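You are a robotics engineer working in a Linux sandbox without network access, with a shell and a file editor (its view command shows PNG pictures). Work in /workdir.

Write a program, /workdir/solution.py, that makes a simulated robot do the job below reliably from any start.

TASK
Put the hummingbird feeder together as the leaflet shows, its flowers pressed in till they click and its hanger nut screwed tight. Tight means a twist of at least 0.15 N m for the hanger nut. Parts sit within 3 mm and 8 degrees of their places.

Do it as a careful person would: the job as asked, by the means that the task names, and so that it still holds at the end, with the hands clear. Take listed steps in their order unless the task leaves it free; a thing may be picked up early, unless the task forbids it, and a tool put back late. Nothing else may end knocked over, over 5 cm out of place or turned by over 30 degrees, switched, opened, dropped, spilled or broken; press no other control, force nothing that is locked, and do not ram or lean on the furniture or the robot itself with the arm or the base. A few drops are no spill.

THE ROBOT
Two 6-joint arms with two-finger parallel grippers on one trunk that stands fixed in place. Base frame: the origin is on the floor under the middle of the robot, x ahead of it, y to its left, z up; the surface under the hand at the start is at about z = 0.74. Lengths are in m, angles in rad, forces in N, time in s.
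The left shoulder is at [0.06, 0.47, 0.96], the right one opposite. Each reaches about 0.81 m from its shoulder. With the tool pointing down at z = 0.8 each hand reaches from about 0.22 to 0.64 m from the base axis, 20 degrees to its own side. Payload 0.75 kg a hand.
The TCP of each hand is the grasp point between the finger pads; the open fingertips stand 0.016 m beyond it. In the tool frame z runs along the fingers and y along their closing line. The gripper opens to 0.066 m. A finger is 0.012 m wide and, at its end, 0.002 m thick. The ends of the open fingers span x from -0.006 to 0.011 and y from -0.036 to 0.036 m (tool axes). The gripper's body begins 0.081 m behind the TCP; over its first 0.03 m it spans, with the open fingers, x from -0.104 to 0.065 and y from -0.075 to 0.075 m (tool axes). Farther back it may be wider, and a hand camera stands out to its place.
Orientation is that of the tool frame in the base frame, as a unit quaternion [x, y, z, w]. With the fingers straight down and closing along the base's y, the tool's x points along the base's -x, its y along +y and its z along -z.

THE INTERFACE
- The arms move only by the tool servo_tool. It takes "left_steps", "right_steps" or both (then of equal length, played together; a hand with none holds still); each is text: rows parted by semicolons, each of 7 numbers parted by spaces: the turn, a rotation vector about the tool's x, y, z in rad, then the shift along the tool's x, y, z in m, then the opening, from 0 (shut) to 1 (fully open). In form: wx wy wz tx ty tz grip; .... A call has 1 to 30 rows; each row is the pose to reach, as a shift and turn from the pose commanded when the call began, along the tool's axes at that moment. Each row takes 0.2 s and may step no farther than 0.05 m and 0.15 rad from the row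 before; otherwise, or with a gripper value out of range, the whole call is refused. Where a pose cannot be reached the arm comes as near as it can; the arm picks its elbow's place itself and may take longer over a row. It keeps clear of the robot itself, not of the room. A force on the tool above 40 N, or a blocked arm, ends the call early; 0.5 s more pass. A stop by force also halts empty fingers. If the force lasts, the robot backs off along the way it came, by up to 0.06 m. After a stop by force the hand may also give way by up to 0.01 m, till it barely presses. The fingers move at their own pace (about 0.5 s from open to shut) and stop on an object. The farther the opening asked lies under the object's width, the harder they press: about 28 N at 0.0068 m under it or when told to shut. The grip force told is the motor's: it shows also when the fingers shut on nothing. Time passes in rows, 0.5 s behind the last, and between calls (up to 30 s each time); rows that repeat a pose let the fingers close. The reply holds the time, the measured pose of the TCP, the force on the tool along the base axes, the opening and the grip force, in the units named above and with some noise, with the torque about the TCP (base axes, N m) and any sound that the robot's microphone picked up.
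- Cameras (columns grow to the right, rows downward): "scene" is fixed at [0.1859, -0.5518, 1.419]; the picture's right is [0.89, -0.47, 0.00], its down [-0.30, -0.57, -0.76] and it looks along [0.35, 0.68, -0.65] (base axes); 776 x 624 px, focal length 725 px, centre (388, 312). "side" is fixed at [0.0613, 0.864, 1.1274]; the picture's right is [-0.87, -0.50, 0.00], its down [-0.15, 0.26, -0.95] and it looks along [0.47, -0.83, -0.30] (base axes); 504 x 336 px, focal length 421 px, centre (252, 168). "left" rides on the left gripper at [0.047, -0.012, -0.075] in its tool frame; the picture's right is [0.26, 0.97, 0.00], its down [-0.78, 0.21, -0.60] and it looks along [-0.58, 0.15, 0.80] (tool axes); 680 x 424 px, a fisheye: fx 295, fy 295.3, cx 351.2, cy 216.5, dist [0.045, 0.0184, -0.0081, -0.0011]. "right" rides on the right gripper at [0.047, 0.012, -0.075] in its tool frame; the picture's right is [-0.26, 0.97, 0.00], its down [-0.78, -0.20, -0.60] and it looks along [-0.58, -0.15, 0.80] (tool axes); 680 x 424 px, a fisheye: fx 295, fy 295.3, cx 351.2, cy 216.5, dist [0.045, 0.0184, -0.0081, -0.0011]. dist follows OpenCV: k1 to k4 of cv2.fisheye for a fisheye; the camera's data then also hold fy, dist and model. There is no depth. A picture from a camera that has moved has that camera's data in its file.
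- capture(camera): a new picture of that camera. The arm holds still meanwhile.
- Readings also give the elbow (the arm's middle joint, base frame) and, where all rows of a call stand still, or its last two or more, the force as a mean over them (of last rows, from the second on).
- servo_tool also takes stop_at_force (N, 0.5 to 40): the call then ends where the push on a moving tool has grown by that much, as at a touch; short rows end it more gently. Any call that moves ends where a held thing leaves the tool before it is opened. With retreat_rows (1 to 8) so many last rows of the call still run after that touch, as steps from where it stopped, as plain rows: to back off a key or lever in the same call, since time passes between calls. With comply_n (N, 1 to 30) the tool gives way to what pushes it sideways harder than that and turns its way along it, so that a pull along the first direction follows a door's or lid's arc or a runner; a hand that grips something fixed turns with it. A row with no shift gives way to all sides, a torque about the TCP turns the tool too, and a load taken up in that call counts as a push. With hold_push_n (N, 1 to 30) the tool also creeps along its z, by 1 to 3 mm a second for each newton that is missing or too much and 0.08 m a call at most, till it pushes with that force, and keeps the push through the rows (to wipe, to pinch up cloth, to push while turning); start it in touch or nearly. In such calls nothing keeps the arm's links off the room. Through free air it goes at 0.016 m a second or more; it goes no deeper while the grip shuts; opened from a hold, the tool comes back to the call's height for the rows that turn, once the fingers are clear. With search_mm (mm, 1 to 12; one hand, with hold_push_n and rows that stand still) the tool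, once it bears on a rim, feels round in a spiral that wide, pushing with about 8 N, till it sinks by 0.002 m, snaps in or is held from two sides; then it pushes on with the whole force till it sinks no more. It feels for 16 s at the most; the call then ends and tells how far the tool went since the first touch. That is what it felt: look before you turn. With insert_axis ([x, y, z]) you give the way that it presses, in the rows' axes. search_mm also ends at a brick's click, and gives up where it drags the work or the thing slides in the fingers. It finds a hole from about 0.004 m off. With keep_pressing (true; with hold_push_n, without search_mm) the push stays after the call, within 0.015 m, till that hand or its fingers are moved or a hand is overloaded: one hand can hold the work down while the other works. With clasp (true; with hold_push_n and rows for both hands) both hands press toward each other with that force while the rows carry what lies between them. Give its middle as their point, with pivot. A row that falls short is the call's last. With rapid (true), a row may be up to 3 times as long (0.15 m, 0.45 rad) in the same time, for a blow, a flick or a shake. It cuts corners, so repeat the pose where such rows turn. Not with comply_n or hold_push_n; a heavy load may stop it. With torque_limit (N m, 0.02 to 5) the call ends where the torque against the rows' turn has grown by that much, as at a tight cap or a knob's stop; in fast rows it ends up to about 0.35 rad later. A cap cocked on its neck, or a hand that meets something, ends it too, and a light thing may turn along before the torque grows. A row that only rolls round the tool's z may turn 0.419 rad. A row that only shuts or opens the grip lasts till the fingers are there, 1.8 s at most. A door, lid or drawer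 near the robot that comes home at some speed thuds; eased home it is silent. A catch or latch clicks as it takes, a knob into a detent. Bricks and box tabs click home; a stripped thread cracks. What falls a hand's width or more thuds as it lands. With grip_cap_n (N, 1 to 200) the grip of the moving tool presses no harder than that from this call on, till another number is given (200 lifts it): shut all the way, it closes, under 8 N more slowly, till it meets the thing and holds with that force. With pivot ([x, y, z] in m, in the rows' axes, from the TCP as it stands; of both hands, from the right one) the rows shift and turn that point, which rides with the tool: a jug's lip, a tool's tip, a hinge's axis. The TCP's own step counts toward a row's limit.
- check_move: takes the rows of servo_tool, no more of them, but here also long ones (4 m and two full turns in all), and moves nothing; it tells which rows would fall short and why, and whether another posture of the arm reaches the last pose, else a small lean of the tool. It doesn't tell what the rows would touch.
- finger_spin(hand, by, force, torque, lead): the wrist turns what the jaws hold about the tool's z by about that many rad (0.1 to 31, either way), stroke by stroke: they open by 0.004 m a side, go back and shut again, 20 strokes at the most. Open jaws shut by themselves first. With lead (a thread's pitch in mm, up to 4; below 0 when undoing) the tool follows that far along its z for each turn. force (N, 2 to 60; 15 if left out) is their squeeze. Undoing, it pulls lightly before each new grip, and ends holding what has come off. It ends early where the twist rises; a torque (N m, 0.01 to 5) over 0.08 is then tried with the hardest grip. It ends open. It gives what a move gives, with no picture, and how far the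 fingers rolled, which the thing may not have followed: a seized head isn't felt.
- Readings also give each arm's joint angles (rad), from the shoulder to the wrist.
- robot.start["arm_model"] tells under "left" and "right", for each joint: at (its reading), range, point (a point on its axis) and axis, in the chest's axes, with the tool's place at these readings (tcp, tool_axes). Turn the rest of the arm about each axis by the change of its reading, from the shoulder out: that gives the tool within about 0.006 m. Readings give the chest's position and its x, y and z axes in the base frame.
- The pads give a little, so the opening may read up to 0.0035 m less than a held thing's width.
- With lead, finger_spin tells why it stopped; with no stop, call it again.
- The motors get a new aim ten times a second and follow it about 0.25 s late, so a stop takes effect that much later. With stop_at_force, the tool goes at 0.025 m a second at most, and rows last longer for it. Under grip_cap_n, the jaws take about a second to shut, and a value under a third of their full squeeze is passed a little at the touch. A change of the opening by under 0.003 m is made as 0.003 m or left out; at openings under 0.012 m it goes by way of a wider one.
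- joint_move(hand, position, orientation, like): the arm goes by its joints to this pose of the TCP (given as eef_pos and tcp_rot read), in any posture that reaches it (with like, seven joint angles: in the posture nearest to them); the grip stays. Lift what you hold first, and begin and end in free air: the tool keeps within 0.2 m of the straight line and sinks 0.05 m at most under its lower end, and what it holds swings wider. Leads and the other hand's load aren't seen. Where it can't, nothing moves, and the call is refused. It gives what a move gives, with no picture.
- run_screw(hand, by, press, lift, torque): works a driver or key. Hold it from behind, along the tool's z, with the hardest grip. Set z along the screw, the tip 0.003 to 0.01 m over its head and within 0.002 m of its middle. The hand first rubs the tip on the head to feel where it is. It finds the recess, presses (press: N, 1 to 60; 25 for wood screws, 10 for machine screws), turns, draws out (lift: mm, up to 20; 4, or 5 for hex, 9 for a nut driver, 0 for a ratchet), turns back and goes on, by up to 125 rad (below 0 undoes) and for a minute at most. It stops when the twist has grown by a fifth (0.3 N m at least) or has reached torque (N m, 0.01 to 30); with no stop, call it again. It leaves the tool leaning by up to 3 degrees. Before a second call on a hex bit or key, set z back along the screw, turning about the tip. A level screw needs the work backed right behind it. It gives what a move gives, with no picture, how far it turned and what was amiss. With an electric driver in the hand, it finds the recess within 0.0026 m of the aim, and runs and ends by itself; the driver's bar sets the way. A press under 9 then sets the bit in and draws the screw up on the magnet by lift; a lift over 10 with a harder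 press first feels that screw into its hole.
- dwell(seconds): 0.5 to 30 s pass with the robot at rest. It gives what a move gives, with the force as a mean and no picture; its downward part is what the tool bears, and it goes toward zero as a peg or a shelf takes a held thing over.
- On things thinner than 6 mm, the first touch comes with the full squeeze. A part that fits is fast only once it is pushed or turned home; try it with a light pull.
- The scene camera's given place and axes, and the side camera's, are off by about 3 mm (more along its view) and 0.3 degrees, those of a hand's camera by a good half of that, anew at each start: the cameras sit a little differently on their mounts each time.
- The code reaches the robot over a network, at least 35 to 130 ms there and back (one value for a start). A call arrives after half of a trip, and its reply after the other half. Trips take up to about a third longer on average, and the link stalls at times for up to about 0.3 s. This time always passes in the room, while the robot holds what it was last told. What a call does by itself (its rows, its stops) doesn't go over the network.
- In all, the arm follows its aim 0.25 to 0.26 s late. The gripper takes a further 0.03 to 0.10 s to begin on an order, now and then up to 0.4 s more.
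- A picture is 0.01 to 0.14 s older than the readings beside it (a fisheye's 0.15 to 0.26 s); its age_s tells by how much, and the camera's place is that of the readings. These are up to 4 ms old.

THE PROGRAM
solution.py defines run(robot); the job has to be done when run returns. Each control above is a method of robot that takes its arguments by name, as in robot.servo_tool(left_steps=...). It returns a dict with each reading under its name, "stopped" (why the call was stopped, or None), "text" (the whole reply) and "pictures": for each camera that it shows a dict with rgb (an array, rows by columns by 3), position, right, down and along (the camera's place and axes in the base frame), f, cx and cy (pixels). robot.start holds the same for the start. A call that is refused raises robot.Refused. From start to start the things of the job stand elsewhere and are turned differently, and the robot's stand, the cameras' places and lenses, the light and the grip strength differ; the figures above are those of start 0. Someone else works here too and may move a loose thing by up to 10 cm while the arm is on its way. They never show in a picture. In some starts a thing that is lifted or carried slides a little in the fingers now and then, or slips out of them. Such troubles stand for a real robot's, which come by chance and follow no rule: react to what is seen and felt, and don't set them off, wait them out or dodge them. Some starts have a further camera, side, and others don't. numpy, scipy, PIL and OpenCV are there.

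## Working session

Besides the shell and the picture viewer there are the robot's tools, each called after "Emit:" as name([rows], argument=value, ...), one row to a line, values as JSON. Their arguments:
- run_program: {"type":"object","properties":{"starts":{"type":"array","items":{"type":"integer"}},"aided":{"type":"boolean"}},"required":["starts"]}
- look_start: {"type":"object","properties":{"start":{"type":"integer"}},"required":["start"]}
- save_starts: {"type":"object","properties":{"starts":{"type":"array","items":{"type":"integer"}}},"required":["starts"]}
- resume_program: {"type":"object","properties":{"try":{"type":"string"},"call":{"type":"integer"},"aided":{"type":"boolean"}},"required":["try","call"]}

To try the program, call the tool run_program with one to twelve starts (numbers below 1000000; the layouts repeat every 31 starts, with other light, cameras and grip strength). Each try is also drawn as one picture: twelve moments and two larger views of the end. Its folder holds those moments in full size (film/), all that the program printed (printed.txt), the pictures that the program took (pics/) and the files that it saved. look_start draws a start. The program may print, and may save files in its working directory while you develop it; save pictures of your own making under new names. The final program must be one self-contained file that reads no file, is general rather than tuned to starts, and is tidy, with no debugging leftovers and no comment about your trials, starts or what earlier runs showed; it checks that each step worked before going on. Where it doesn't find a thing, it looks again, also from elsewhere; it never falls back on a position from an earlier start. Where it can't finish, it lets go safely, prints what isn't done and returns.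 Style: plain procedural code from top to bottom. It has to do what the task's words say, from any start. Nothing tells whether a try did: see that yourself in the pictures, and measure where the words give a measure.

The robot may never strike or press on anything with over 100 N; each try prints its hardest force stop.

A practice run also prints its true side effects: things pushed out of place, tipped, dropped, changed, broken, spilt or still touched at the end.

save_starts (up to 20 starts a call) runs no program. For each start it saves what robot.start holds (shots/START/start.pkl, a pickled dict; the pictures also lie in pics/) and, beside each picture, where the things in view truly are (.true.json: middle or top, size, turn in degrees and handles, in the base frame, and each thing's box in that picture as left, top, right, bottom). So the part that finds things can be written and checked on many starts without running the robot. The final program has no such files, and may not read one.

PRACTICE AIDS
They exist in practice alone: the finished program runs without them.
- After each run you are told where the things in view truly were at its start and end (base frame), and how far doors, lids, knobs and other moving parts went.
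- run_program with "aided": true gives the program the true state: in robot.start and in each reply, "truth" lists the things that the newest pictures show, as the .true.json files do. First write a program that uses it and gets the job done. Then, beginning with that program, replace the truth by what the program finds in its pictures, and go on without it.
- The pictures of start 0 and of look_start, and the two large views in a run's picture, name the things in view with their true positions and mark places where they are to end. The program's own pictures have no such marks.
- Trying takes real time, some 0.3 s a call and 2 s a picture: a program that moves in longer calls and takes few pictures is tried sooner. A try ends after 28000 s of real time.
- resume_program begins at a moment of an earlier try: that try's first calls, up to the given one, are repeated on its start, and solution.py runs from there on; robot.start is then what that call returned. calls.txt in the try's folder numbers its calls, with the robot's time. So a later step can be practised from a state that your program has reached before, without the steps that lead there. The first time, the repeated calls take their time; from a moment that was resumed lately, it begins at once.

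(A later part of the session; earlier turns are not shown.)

```bash
cd /workdir; ls; cat build.sh; wc -l src/*.py
```

```text
__pycache__
build.sh
exp
final_041.py
final_059.py
pics
runs
shots
solution.py
src
src_028
src_029
src_035
src_036
src_048
src_050
src_056
src_058
src_059
start0
tools
view
#!/bin/sh
# ./build.sh final | ./build.sh [job file]
cd /workdir
if [ "$1" = final ]; then cat src/a_vision.py src/b_motion.py src/c_job.py > solution.py
else cat src/a_vision.py src/b_motion.py ${@:-src/c_job.py} src/z_dev.py > solution.py; fi
python3 -m py_compile solution.py && wc -l solution.py
  526 src/a_vision.py
  218 src/b_motion.py
  769 src/c_job.py
  126 src/z_dev.py
 1639 total
```

```bash
cd /workdir; cat src/c_job.py
```

```text
def roll(hand, angle, step, **options):
    """Turn the tool about its own axis; a positive angle is clockwise from above."""
    count = int(abs(angle) / step) + 1
    return play(hand, [[0, 0, angle * min(k / count, 1), 0, 0, 0] for k in range(1, min(count + 1, 30) + 1)], **options)


def ease(hand):
    """Take the push off the tool."""
    press(hand, 1, 6)
    play(hand, [[0, 0, 0, *np.array(creep_axis(hand, 0.45)) * -0.004]])


def let_go(hand, opening):
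    ease(hand)
    set_grip(hand, opening)


def rise(hand, by):
    return move(hand, shifted(tool(hand), UP * by), 0.012)


def park(hand):
    goal = tool_at([0.28, 0.42 * hand["side"], 1.0], 0.0, 0.0)
    if np.linalg.norm(tool(hand)[1] - goal[1]) > 0.04:
        travel(hand, goal, CLEAR)


def choose_hand(hands, *points):
    """The hand that has the shorter way to the points. The other one gets out of the way."""
    near, *others = sorted(hands, key=lambda hand: flat_distance(points, hand["shoulder"]).max())
    for other in others:
        park(other)
    return near


# ---------------------------------------------------------------- finding the parts

def foot_height(world, kind):
    return TABLE + {"flower": SLOT_FLOOR, "cover": COVER_SEAT * world["covered"]}.get(kind, 0.0)


def slots(world):
    return place(world["holder"], [[k * SLOT_PITCH, 0, SLOT_FLOOR] for k in range(-2, 3)])


def look_alikes(world, kind):
    """Places where a patch of that part's colour is something else."""
    return [(world["cover"][1], RADIUS["cover"])] if kind in ("flower", "cup", "nut") and "cover" in world else []


def guesses(hands, world, kind):
    """Where the part may stand: where it was last seen, then what the hands find as they look over the table."""
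    z, avoid = foot_height(world, kind), look_alikes(world, kind)
    last = world.get(kind, level_pose([0.45, 0.0, z]))
    if kind in world:
        yield last
    for spot in sorted(SPOTS, key=lambda spot: flat_distance(spot, last[1])):
        hand = choose_hand(hands, spot)
        travel(hand, view_pose(hand, spot, 0.22), CLEAR)
        result = find(look(hand), kind, z, (0.02, 0.005), last[1], avoid=avoid)
        if result:
            yield levelled(result)


def locate(hands, world, kind, *targets):
    """Bring a hand over a standing part. Gives the hand and the part's pose as that hand sees it.

    A flower has to fit closely, since one that lies on its face has nearly the same outline.
    """
    z, least = foot_height(world, kind), 0.65 if kind == "flower" else None
    for guess in guesses(hands, world, kind):
        pose = guess
        for _ in range(3):
            aim = pose[1] * [1, 1, 0] + UP * z
            hand = choose_hand(hands, aim, *targets)
            hand["opening"] = OPEN
            travel(hand, view_pose(hand, aim), CLEAR)
            pose = sight(hand, kind, (pose[0], aim), avoid=look_alikes(world, kind), least=least)
            if pose is None:
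                break
            if flat_distance(pose[1], aim) < 0.06:
                world[kind] = pose[0], pose[1] * [1, 1, 0] + UP * z
                return hand, pose
    raise Unfinished(f"the {kind} was not found standing on the table")


def survey(hands, world):
    """Calibrate both hand cameras and get a first idea of where the parts are."""
    for hand in hands:
        travel(hand, tool_at([0.33, 0.02 + 0.24 * hand["side"], 0.99], 0.0, 0.0), CLEAR)
        calibrate_mount(hand, look(hand))
    scene = make_view(hands[0]["robot"].capture(camera="scene")["pictures"]["scene"])
    for kind in ("cover", "dish", "holder", "cup", "nut"):
        result = find(scene, kind, TABLE, (0.002, 0.001), avoid=look_alikes(world, kind))
        if result:
            world[kind] = levelled(result)
    locate(hands, world, "holder")
    world["flower"] = level_pose(max(slots(world), key=lambda slot: slot[1]))


def site_cost(hands, world, points):
    """How bad the places are for the feeder: it should stand free, within easy reach of both hands."""
    things = [*place(world["holder"], segment([-0.11, 0, 0], [0.11, 0, 0], 12)[0])]
    things += [world[kind][1] for kind in ("cup", "nut") if kind in world]
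    room = flat_distance(points[:, None], np.array(things)).min(1)
    if "cover" in world:
        room = np.minimum(room, flat_distance(points, world["cover"][1]) - 0.06)
    reach_left, reach_right = (flat_distance(points, hand["shoulder"]) for hand in hands)
    return reach_right + 2 * np.maximum(0, reach_left - 0.54) + 2 * np.maximum(0, 0.15 - room)


def choose_site(hands, world):
    grid = level_grid((0.325, 0.46), (-0.01, 0.25), TABLE, 0.005)
    return grid[np.argmin(site_cost(hands, world, grid))]


# ---------------------------------------------------------------- picking up and putting down

def is_holding(hand):
    return hand["opening"] == 0 and read(hand, "gripper_width") > 0.002


def grasp_point(kind, part):
    """Where the pads take the part. The more a flower lies on its face, the nearer that is to its stem."""
    if kind == "free flower":
        return place(part, UP * (FLOWER_RIM + 0.0125 * min(0.0, part[0][2, 2]))) + UP * 0.003
    return part[1] + UP * GRASP_HEIGHT[kind]


def crowding(pose, points):
    """How much the tapering fingers and the gripper's body crowd the points; over 1 they may brush one."""
    x, y, z = place(invert(pose), np.reshape(points, (-1, 3))).T
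    back = TIPS[2] - z
    fingers = [x - 0.009 - 0.21 * back, -x - 0.36 * back, abs(y) - 0.019 - 0.4 * back, -back]
    body = [x - 0.068, -x - 0.104, abs(y) - 0.075, z + 0.078]
    gaps = np.linalg.norm(np.maximum(0.0, [fingers, body]), axis=1).min(0)
    return (np.maximum(0.0, 2.2 - gaps / 0.005) ** 2).sum()


def effort(hand, pose, obstacles):
    """How hard it is to put a part down in that pose of the tool."""
    turned = wrap(yaw_of(pose) - outward(hand, pose[1]) - 0.4 * hand["side"])
    return strain(hand, pose) + 0.3 * turned ** 2 + crowding(pose, obstacles)


def beside_seat(world, kind):
    """What the fingers have to keep clear of at that part's seat: for a flower, the rod's tip."""
    return [world["cover"][1] + UP * (ROD_TOP - COVER_SEAT)] if kind == "flower" else []


def plan_grasp(hand, world, kind, part, target):
    """The tool's axes for a grasp that is easy both at the part and at its target."""
    options, side = [], hand["side"]
    for tilt in np.arange(0, 41, 2.5) * DEG:
        there = min(strain(hand, tool_at(target, outward(hand, target) + yaw * side, tilt)) for yaw in (0.3, 0.8))
        for yaw in np.arange(-60, 61, 10) * DEG:
            pose = tool_at(grasp_point(kind, part), outward(hand, part[1]) + yaw, tilt)
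            if kind == "flower":
                yaws = seat_of(world, kind)[1] + yaw_of(pose) - bearing(part[0][:, 0])
                there = min(effort(hand, tool_at(target, other, tilt), beside_seat(world, kind)) for other in yaws)
            cost = strain(hand, pose) + there + 4 * (tilt - GRASP_TILT[kind]) ** 2 + 0.2 * (yaw - 0.3 * side) ** 2
            if kind == "nut":
                cost += 2 * max(0.0, abs(pose[0][:, 1] @ part[0][:, 0]) - 0.3) ** 2
            options.append((cost, pose[0]))
    return min(options, key=lambda option: option[0])[1]


def reach(hand, kind, part, axes):
    """Bring the open fingers round the part, looking at each step. Gives its pose, or None if it has gone.

    The last look only refines the pose, since the fingers may then hide much of the part.
    """
    def grasp_pose(back):
        return axes, grasp_point(kind, part) - axes @ (PINCH + UP * back)

    hand["opening"] = OPENING[kind]
    move(hand, grasp_pose(0.075), 0.02)
    for back, is_last in ((0.028, False), (0.0, False), (0.0, True)):
        seen = sight(hand, kind, part, within=0.02)
        if seen is not None and flat_distance(seen[1], part[1]) < 0.025:
            part = seen
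        elif not is_last:
            return None
        if back:
            move(hand, grasp_pose(back), 0.015, 1)
        elif not descend(hand, grasp_pose(0.0), PINCH, 0.0015):
            return None
    return part


def refit(hand, kind, view):
    """Measure how the part lies in the fingers, in which it may have slid. Tells whether it was recognised."""
    shape = "free flower" if kind == "flower" else kind
    now = tool(hand)
    guess, pivot = compose(now, hand["grasped"]), place(now, PINCH)
    slack = (0.03, 0.1, 0.003, 0.002) if kind == "cover" else (0.004, 0.1, 0.002, 0.0002)
    best = fit(view, shape, guess, slack, (10, 6, 4, 3, 2, 2), pivot)
    for angle, drop in ((0.0, 0.0), (-0.2, 0.0), (0.2, 0.0), (0.0, 0.007)):
        swing = turn(now[0][:, 1] * angle)
        start = swing @ guess[0], pivot + swing @ (guess[1] - pivot) - UP * drop
        other = fit(view, shape, start, (0.12, 0.2, 0.008, 0.008), (22, 16, 10, 6, 4, 3, 2, 2), pivot)
        axes, position = other["pose"]
        slid = np.linalg.norm(position - guess[1]) > 0.004 or lean(axes[:, 2], guess[0][:, 2]) > 0.1
        if (slid or best["score"] < 0.4) and other["score"] > best["score"] + 0.05:
            best = other
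    if best["score"] > 0.35:
        hand["held"] = compose(invert(now), best["pose"])
    return best["score"] > 0.35


def grasp(hand, kind, part, axes):
    """Shut the fingers on the part, which they centre between them. Tells whether they have it."""
    part = reach(hand, kind, part, axes)
    if part is None:
        return False
    centred = shifted(part, -tool(hand)[0][:, 1] * place(invert(tool(hand)), grasp_point(kind, part))[1])
    hand["held"] = hand["grasped"] = compose(invert(tool(hand)), centred)
    hand["source"] = part[1]
    if not WIDTHS[kind][0] < set_grip(hand, 0.0) < WIDTHS[kind][1]:
        set_grip(hand, OPENING[kind])
    return is_holding(hand)


def withdraw(hand):
    move(hand, shifted(tool(hand), tool(hand)[0][:, 2] * -0.05), 0.015)


def pick(hands, world, kind, target):
    """Find the part and lift it. Gives the hand."""
    for _ in range(5):
        hand, part = locate(hands, world, kind, target)
        if grasp(hand, kind, part, plan_grasp(hand, world, kind, part, target)):
            rise(hand, 0.035)
            if is_holding(hand) and refit(hand, kind, look(hand)) or kind == "flower":
                return hand
            if is_holding(hand):
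                sink(hand)
            set_grip(hand, OPENING[kind])
        withdraw(hand)
    raise Unfinished(f"the {kind} could not be picked up")


def held_pose(hand):
    return compose(tool(hand), hand["held"])


def holding_at(hand, position, yaw):
    """The tool's pose that has the held part level at that position."""
    return compose(level_pose(position, yaw), invert(hand["held"]))


def plan_yaw(hand, position, yaws=np.arange(0, 360, 10) * DEG, obstacles=()):
    """Of the part's possible yaws at that position, the one that is easiest for the arm."""
    return min(yaws, key=lambda yaw: effort(hand, holding_at(hand, position, yaw), obstacles))


def carry(hand, position, yaw, clearance):
    """Take the held part to the position, with its foot that far over the table on the way."""
    pose = holding_at(hand, position, yaw)
    travel(hand, pose, TABLE + clearance + pose[1][2] - position[2])
    return is_holding(hand)


def sink(hand):
    """Let the tool creep down till it or what it holds rests on something."""
    row = take_up(hand, np.array([0.0, 1.0, 1.0]))[1]
    for step in range(8):
        before, holding = hand["pose"][1][2], is_holding(hand)
        press(hand, 3, 10, 0.07, row * (step == 0))
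        if before - hand["pose"][1][2] < 0.006 or holding != is_holding(hand):
            break


def put_down(hand, position, clearance):
    yaw = plan_yaw(hand, position)
    if carry(hand, position + UP * 0.02, yaw, clearance):
        descend(hand, holding_at(hand, position + UP * 0.008, yaw), hand["held"][1], 0.004)
        if is_holding(hand):
            sink(hand)
            ease(hand)
    set_grip(hand, OPEN)
    rise(hand, 0.05)


def next_aim(kind, misses):
    """Where the hole most likely is, given the offsets at which the part has missed it."""
    grid = level_grid((-4, 4.1), (-4, 4.1), 0.0, 0.25)
    chance = (1 + flat_distance(grid, 0.0) ** 2 / 4) ** -2
    for miss in misses:
        chance *= 1 - 0.8 * np.exp(-flat_distance(grid, miss / PLAY[kind]) ** 2 / 1.2)
    return grid[np.argmax(chance)] * PLAY[kind]


def lower_onto(hand, seat, yaw, touch):
    """Lower the held part to just over the height at which it would touch if it missed, then let it sink.

    Tells whether it has gone in.
    """
    descend(hand, holding_at(hand, seat + UP * (touch + 0.003), yaw), hand["held"][1], 0.0008)
    if is_holding(hand):
        sink(hand)
    return is_holding(hand) and -0.008 < held_pose(hand)[1][2] - seat[2] < min(0.55 * touch, 0.012)


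# ---------------------------------------------------------------- a flower that has fallen

def is_astray(world, flower):
    """Tells whether what looks like a flower is neither the nut, nor in the holder, nor in a filled port."""
    middle = place(flower, FLOWER_MIDDLE)
    in_holder = flat_distance(slots(world), middle).min() < 0.03 and lean(flower[0][:, 2]) < 0.6
    in_port = any(flat_distance(seat_of(world, "flower", port)[0], middle) < 0.015 for port in world["filled"])
    return not in_holder and not in_port and flat_distance(world["nut"][1], middle) > 0.03


def strays(hand, world, spot, distance, within):
    """Look down at the spot. Gives the poses of the flowers that lie astray near it, the surest first."""
    hand["opening"] = OPEN
    travel(hand, view_pose(hand, spot, distance), CLEAR if flat_distance(tool(hand)[1], spot) > 0.1 else TABLE)
    view = look(hand)
    if flat_distance(spot, world["cover"][1]) < 0.15:
        see_feeder(hand, world, view)
    patches, view = candidates(view, "flower", spot[2], spot, within, (), 12), without_perch(view)
    fits = [fit_fallen(view, patch[1] + UP * 0.009) for patch in patches]
    distinct = []
    for result in sorted(fits, key=merit, reverse=True):
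        if merit(result) > 0.5 and all(flat_distance(result["pose"][1], other[1]) > 0.03 for other in distinct):
            distinct.append(result["pose"])
    return [pose for pose in distinct if is_astray(world, pose)]


def find_fallen(hands, world, worker, near):
    """Search for a fallen flower. Gives the hand that is to take it, if possible the worker, and the flower's pose."""
    for spot in [near, *sorted(SPOTS, key=lambda spot: flat_distance(spot, near))]:
        found = strays(choose_hand(hands, spot), world, spot * [1, 1, 0] + UP * (TABLE + 0.015), 0.17, 0.22)
        for middle in sorted((place(pose, FLOWER_MIDDLE) for pose in found), key=lambda p: flat_distance(p, near)):
            is_handy = (flat_distance([worker["shoulder"], meeting_place(hands, world)], middle) < [0.62, 0.05]).any()
            hand = choose_hand(hands, worker["shoulder"] if is_handy else middle)
            for flower in strays(hand, world, middle - UP * 0.009, 0.11, 0.04):
< truncated lines 341-416 >
...e(near, bench) < 0.07
        ready = on_bench and abs(tilt - LYING) < 0.35 and abs(wrap(yaw - facing)) < 0.5
        if ready:
            flower, axes = tumbled(near, yaw, LYING), tool_at(near, yaw, SLANT)[0]
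        elif on_bench and tilt > 2.6:
            axes = tool_at(near, facing, SLANT)[0]
        else:
            axes = plan_fetch(hand, world, flower)
        if grasp(hand, "free flower", flower, axes):
            draw_clear(hand, world)
        withdraw(hand)
        if is_holding(hand) and ready:
            return hand
        if is_holding(hand):
            near = bench if hand is worker else meeting_place(hands, world)
            lay_down(hand, world, near, facing)
    raise Unfinished("a fallen flower could not be picked up")


# ---------------------------------------------------------------- the steps of the leaflet

def bring_dish(hands, world):
    """Stand the dish where both hands can work on it."""
    for _ in range(5):
        site = choose_site(hands, world)
        if "dish" in world and flat_distance(world["dish"][1], site) < 0.03:
            dish = locate(hands, world, "dish")[1]
            here, best = site_cost(hands, world, np.array([dish[1], site]))
            if here < best + 0.05 and dish[1][0] > 0.3:
                return
        hand = pick(hands, world, "dish", site + UP * GRASP_HEIGHT["dish"])
        put_down(hand, site, 0.06)
        world["dish"] = level_pose(site)
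    raise Unfinished("the dish could not be brought within reach")


def fit_cover(hands, world):
    """The cover hides the rod from the hand that holds it. So that hand sights the rod beforehand, from the
    very pose it will come back to, and the other hand watches that the dish stays where it is."""
    left, right = hands
    touch = ROD_TOP - COVER_SEAT - 0.0067
    for _ in range(4):
        bring_dish(hands, world)
        park(right)
        facing = outward(left, world["dish"][1]) + 0.4
        travel(left, tool_at(world["dish"][1] + UP * 0.135, facing, 0.0), CLEAR)
        dish = sight(left, "dish", world["dish"])
        if dish is None:
            continue
        sighted = left["tilt"], left["lift"]
        seat = dish[1] + UP * COVER_SEAT
        pick([left], world, "cover", seat + UP * 0.1)
        left["tilt"], left["lift"] = sighted
        yaw = facing - yaw_of(holding_at(left, seat, 0.0))
        if not carry(left, seat + UP * (touch + 0.045), yaw, 0.13):
            continue
        side = heading(outward(right, seat) + 0.25)
        travel(right, tool_at(dish[1] - 0.2 * side + UP * 0.18, bearing(side), 0.3), CLEAR)
        watched = sight(dict(right), "dish", dish)
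        park(right)
        if watched is not None and flat_distance(watched[1], dish[1]) < 0.04:
            misses = []
            while len(misses) < 8:
                refit(left, "cover", look(left))
                if lower_onto(left, seat + next_aim("cover", misses), yaw, touch):
                    world["cover"], world["covered"] = level_pose(seat, yaw), True
                    let_go(left, OPEN)
                    rise(left, 0.075)
                    return
                if not is_holding(left):
                    break
                misses.append(held_pose(left)[1] - seat)
                move(left, holding_at(left, seat + UP * (touch + 0.025), yaw), 0.01)
        if is_holding(left):
            put_down(left, left["source"], 0.13)
    raise Unfinished("the cover is not on the rod")


def seat_of(world, kind, port=0):
    """The position of a seated part's foot, and the yaws that it may have there."""
    cover = world["cover"]
    if kind == "flower":
        yaws = bearing(cover[0][:, 0]) + np.arange(5) * FIFTH
        return place(cover, heading(port * FIFTH) * PORT_RADIUS + UP * SEAT[kind]), yaws
    return cover[1] + UP * SEAT[kind], np.arange(0, 360, 10) * DEG


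def note_feeder(world, before, cover):
    """Take the cover's new pose, with the ports numbered as before."""
    yaw = bearing(before[0][:, 0])
    world["cover"] = level_pose(cover[1], yaw + wrap(bearing(cover[0][:, 0]) - yaw, FIFTH))


def see_feeder(hand, world, view):
    cover = sight(hand, "cover", world["cover"], without_flowers(view))
    if cover is not None:
        note_feeder(world, world["cover"], cover)
        aim_view(hand, view)
    return cover is not None


def inspect(hands, world, *targets):
    """Look at the feeder from above. Gives the hand and its view."""
    before = world["cover"]
    hand, cover = locate(hands, world, "cover", *targets)
    note_feeder(world, before, cover)
    return hand, aim_view(hand, hand["view"])


def is_seated(view, world, kind, port=0):
    seat, yaws = seat_of(world, kind, port)
    result = fit_any_yaw(view, kind, level_pose(seat, yaws[0]), (0.001, 0.3, 0.003, 0.002), (8, 6, 4, 3, 2, 2))
    return result["score"] > 0.42 and flat_distance(result["pose"][1], seat) < 0.006


def are_seated(hands, world, kind, ports):
    """Tells whether such a part shows at each of these seats, to the nearer hand or else to the other one."""
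    near, far = sorted(hands, key=lambda hand: flat_distance(world["cover"][1], hand["shoulder"]))
    for hand, other in ((near, far), (far, near)):
        park(other)
        view = inspect([hand], world)[1]
        ports = [port for port in ports if not is_seated(view, world, kind, port)]
        if not ports:
            break
    return not ports


def hover(hand, world, kind, port):
    """Bring the held part close over its seat, by what the camera shows on the way. Gives the seat and the yaw.

    Gives None if the part has left the fingers, or has slid so far that it had to be put down again.
    """
    touch = TOUCH[kind] - SEAT[kind]
    seat, yaws = seat_of(world, kind, port)
    yaw = plan_yaw(hand, seat, yaws, beside_seat(world, kind))
    distance = 0.0 if flat_distance(held_pose(hand)[1], seat) < 0.02 else 0.05
    for _ in range(6):
        axis = holding_at(hand, seat, yaw)[0][:, 2]
        position = seat + UP * (touch + 0.025)
        if distance:
            position = position + axis / axis[2] * max(distance, TABLE + 0.13 - position[2])
        if carry(hand, position, yaw, 0.13 if distance else 0.0) and read(hand, "gripper_width") < WIDTHS[kind][0]:
            put_down(hand, hand["source"], 0.15)
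        if not is_holding(hand):
            return None
        view, before = look(hand), seat
        seen = see_feeder(hand, world, view)
        refit(hand, kind, view)
        seat, yaws = seat_of(world, kind, port)
        yaw = min(yaws, key=lambda other: abs(wrap(other - yaw)))
        if seen and not distance and flat_distance(seat, before) < 0.012:
            return seat, yaw
        distance = min(distance + 0.05, 0.15) if not seen else 0.05 * (flat_distance(seat, before) > 0.04)
    raise Unfinished("the feeder is not to be seen")


def press_home(hand, forces):
    """Press a flower ever harder till it clicks. Tells whether it has."""
    for force in forces:
        if not hand["clicked"]:
            press(hand, force)
    return hand["clicked"]


def insert(hand, world, kind, port=0):
    """Put the held part into its place on the cover and let go. Tells whether it was felt or heard to go home.

    The arm drifts outward as it sinks, so it aims that much short, and it gives outward again once it touches.
    """
    drift, give, misses = np.array([0.0012, 0.0, 0.0]), np.array([0.0012, 0.0, 0.0]), []
    while len(misses) < 24:
        found = hover(hand, world, kind, port)
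        if found is None:
            return False
        (seat, yaw), aim = found, next_aim(kind, misses)
        hand["clicked"] = False
        is_in = lower_onto(hand, seat + arm_plane(hand) @ (aim - drift), yaw, TOUCH[kind] - SEAT[kind])
        if is_in or not is_holding(hand):
            is_in = is_in and (kind != "flower" or press_home(hand, (17, 21)))
            let_go(hand, OPENING[kind])
            rise(hand, 0.05)
            return is_in
        misses.append((held_pose(hand)[1] - seat) @ arm_plane(hand) - give)
        drift += np.clip(misses[-1] - aim, -0.003, 0.003) * [0.4, 0.4, 0.0]
        ease(hand)
        rise(hand, 0.02)
    raise Unfinished(f"the {kind} would not go into its place")


def push_flower(hand, world, port):
    """Press a flower that stands loose in its port with the fingertips. Tells whether it clicked."""
    tips = TIPS + [0.004, 0.0, 0.0]
    top = seat_of(world, "flower", port)[0] + UP * FLOWER_TOP
    axes = view_pose(hand, top, 0.016)[0]
    hand["opening"], hand["clicked"] = 0.017, False
    move(hand, (axes, top - axes @ (tips + UP * 0.06)), 0.02)
    if see_feeder(hand, world, look(hand)):
        top = seat_of(world, "flower", port)[0] + UP * FLOWER_TOP
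        move(hand, (axes, top + UP * 0.025 - axes @ tips), 0.015)
        descend(hand, (axes, top + UP * 0.004 - axes @ tips), tips)
        sink(hand)
        press_home(hand, (18, 26))
        ease(hand)
    rise(hand, 0.06)
    return hand["clicked"]


def pick_flower(hands, world, seat, is_lost):
    """Take a flower from the holder. A fallen one is taken if one has just been lost or none stands there."""
    hand = pick_fallen(hands, world, seat) if is_lost else None
    try:
        return hand or pick(hands, world, "flower", seat + UP * GRASP_HEIGHT["flower"])
    except Unfinished:
        hand = pick_fallen(hands, world, seat)
        if hand is None:
            raise
        return hand


def fit_flower(hands, world, port):
    """A flower that has not clicked is pressed again if it stands in the port, and searched for if it doesn't."""
    for attempt in range(4):
        seat = seat_of(world, "flower", port)[0]
        hand = pick_flower(hands, world, seat, is_lost=attempt > 0)
        if is_holding(hand) and insert(hand, world, "flower", port):
            return
        for _ in range(3):
            if not are_seated(hands, world, "flower", [port]):
                break
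            if push_flower(inspect(hands, world, seat)[0], world, port):
                return
        else:
            break
    raise Unfinished("a flower has not clicked into its port")


def fit_flowers(hands, world):
    """Each hand first looks at the cover, which tells it how it is tilted. The far ports are filled first."""
    left, right = hands
    inspect([left], world)
    park(left)
    inspect([right], world)
    for port in sorted(range(5), key=lambda port: -flat_distance(seat_of(world, "flower", port)[0], right["shoulder"])):
        fit_flower(hands, world, port)
        world["filled"].append(port)
    if not are_seated(hands, world, "flower", range(5)):
        raise Unfinished("not all flowers show in their ports")


def fit_on_rod(hands, world, kind):
    for _ in range(3):
        hand = pick(hands, world, kind, seat_of(world, kind)[0] + UP * GRASP_HEIGHT[kind])
        if insert(hand, world, kind) or are_seated(hands, world, kind, [0]):
            return
    raise Unfinished(f"the {kind} is not on the rod")


def fit_cup(hands, world):
    fit_on_rod(hands, world, "cup")


def fit_nut(hands, world):
    fit_on_rod(hands, world, "nut")


def turn_to(hand, facing, angle):
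    """Roll the tool till its yaw lies that far from the facing."""
    roll(hand, wrap(yaw_of(tool(hand)) - facing - angle / 2) - angle / 2, 0.35)


def measure_nut(hand, nut, facing):
    """The nut's pose from two views half a turn apart, which ends with the wrist wound back. None if it isn't seen."""
    eyes, shoulders = [], []
    for angle in (-np.pi / 2, np.pi / 2):
        if abs(wrap(yaw_of(tool(hand)) - facing - angle)) > 0.7:
            turn_to(hand, facing, angle)
        view = look(hand)
        result = fit_any_yaw(view, "nut", nut, (0.001, 0.3, 0.004, 0.002), (14, 10, 6, 4, 3, 2, 2))
        if result["score"] < 0.33:
            return None
        nut = levelled(result)
        eyes.append(view["eye"])
        shoulders.append(nut[1] + UP * NUT_BODY)
    return nut[0], crossing(eyes, shoulders) - UP * NUT_BODY


def approach_nut(hand, world, facing):
    """Bring the fingers over the ring. Gives a first guess of the nut's pose."""
    hand["opening"] = OPENING["ring"]
    travel(hand, tool_at(seat_of(world, "nut")[0] + UP * 0.085, facing, 0.0, TIPS), CLEAR + 0.02)
    if not see_feeder(hand, world, look(hand)):
        inspect([hand], world)
        hand["opening"] = OPENING["ring"]
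    nut = level_pose(seat_of(world, "nut")[0])
    travel(hand, tool_at(nut[1] + UP * 0.06, facing, 0.0, TIPS), tool(hand)[1][2])
    return nut


def grip_ring(hand, nut, facing):
    """Shut the fingers flat on the ring. Gives the turn that the wrist has left."""
    angle = wrap(bearing(nut[0][:, 0]) - facing - 0.6, np.pi) + 0.6
    goal = tool_at(nut[1] + UP * GRASP_HEIGHT["ring"], facing + angle, 0.0, TIPS)
    turn_to(hand, facing, angle)
    error = tool(hand)[1] - goal[1]
    if error[2] < 0.006 and flat_distance(error, 0.0) > 0.0015:
        move(hand, shifted(goal, UP * 0.012), 0.01)
    descend(hand, goal, TIPS, 0.0012)
    set_grip(hand, 0.0)
    return angle + np.pi / 2


def screw_nut(hands, world):
    """Run the nut down by its ring in half turns, then tighten it. The push keeps the dish from turning along."""
    hand = choose_hand(hands, world["cover"][1])
    facing = outward(hand, world["cover"][1])
    turned, nut = 0.0, None
    for _ in range(30):
        nut = measure_nut(hand, nut or approach_nut(hand, world, facing), facing)
        if nut is None:
            continue
        stroke = grip_ring(hand, nut, facing)
        push = 6 if turned < 2 * np.pi else 12 if turned < 9.5 * np.pi else 18
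        press(hand, push, 5)
        before = read(hand, "joint angles")[6]
        resists = roll(hand, stroke, 0.25, hold_push_n=push, torque_limit=0.1)["stopped"]
        turned += abs(read(hand, "joint angles")[6] - before)
        tight = False
        if resists and turned > 6 * np.pi:
            press(hand, 25)
            tight = "torque" in (roll(hand, 0.85, 0.03, hold_push_n=25, torque_limit=TWIST)["stopped"] or "")
        let_go(hand, OPENING["ring"])
        if tight:
            rise(hand, 0.06)
            return
    raise Unfinished("the nut is not tight")


def run(robot):
    hands = [make_hand(robot, name) for name in ("left", "right")]
    world = {"covered": False, "filled": []}
    to_do = [("finding the parts", survey), ("fitting the cover", fit_cover), ("pressing the flowers in", fit_flowers),
             ("fitting the moat cup", fit_cup), ("setting the nut on the rod", fit_nut), ("tightening it", screw_nut)]
    try:
        while to_do:
            to_do[0][1](hands, world)
            to_do.pop(0)
        print("The feeder is put together.")
    except (Unfinished, robot.Refused) as trouble:
        print(f"Stopped: {trouble}. Not done: {', '.join(name for name, _ in to_do)}.")
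    for hand in hands:
        if is_holding(hand):
            put_down(hand, hand["source"], 0.14)
    for hand in hands:
        park(hand)
```

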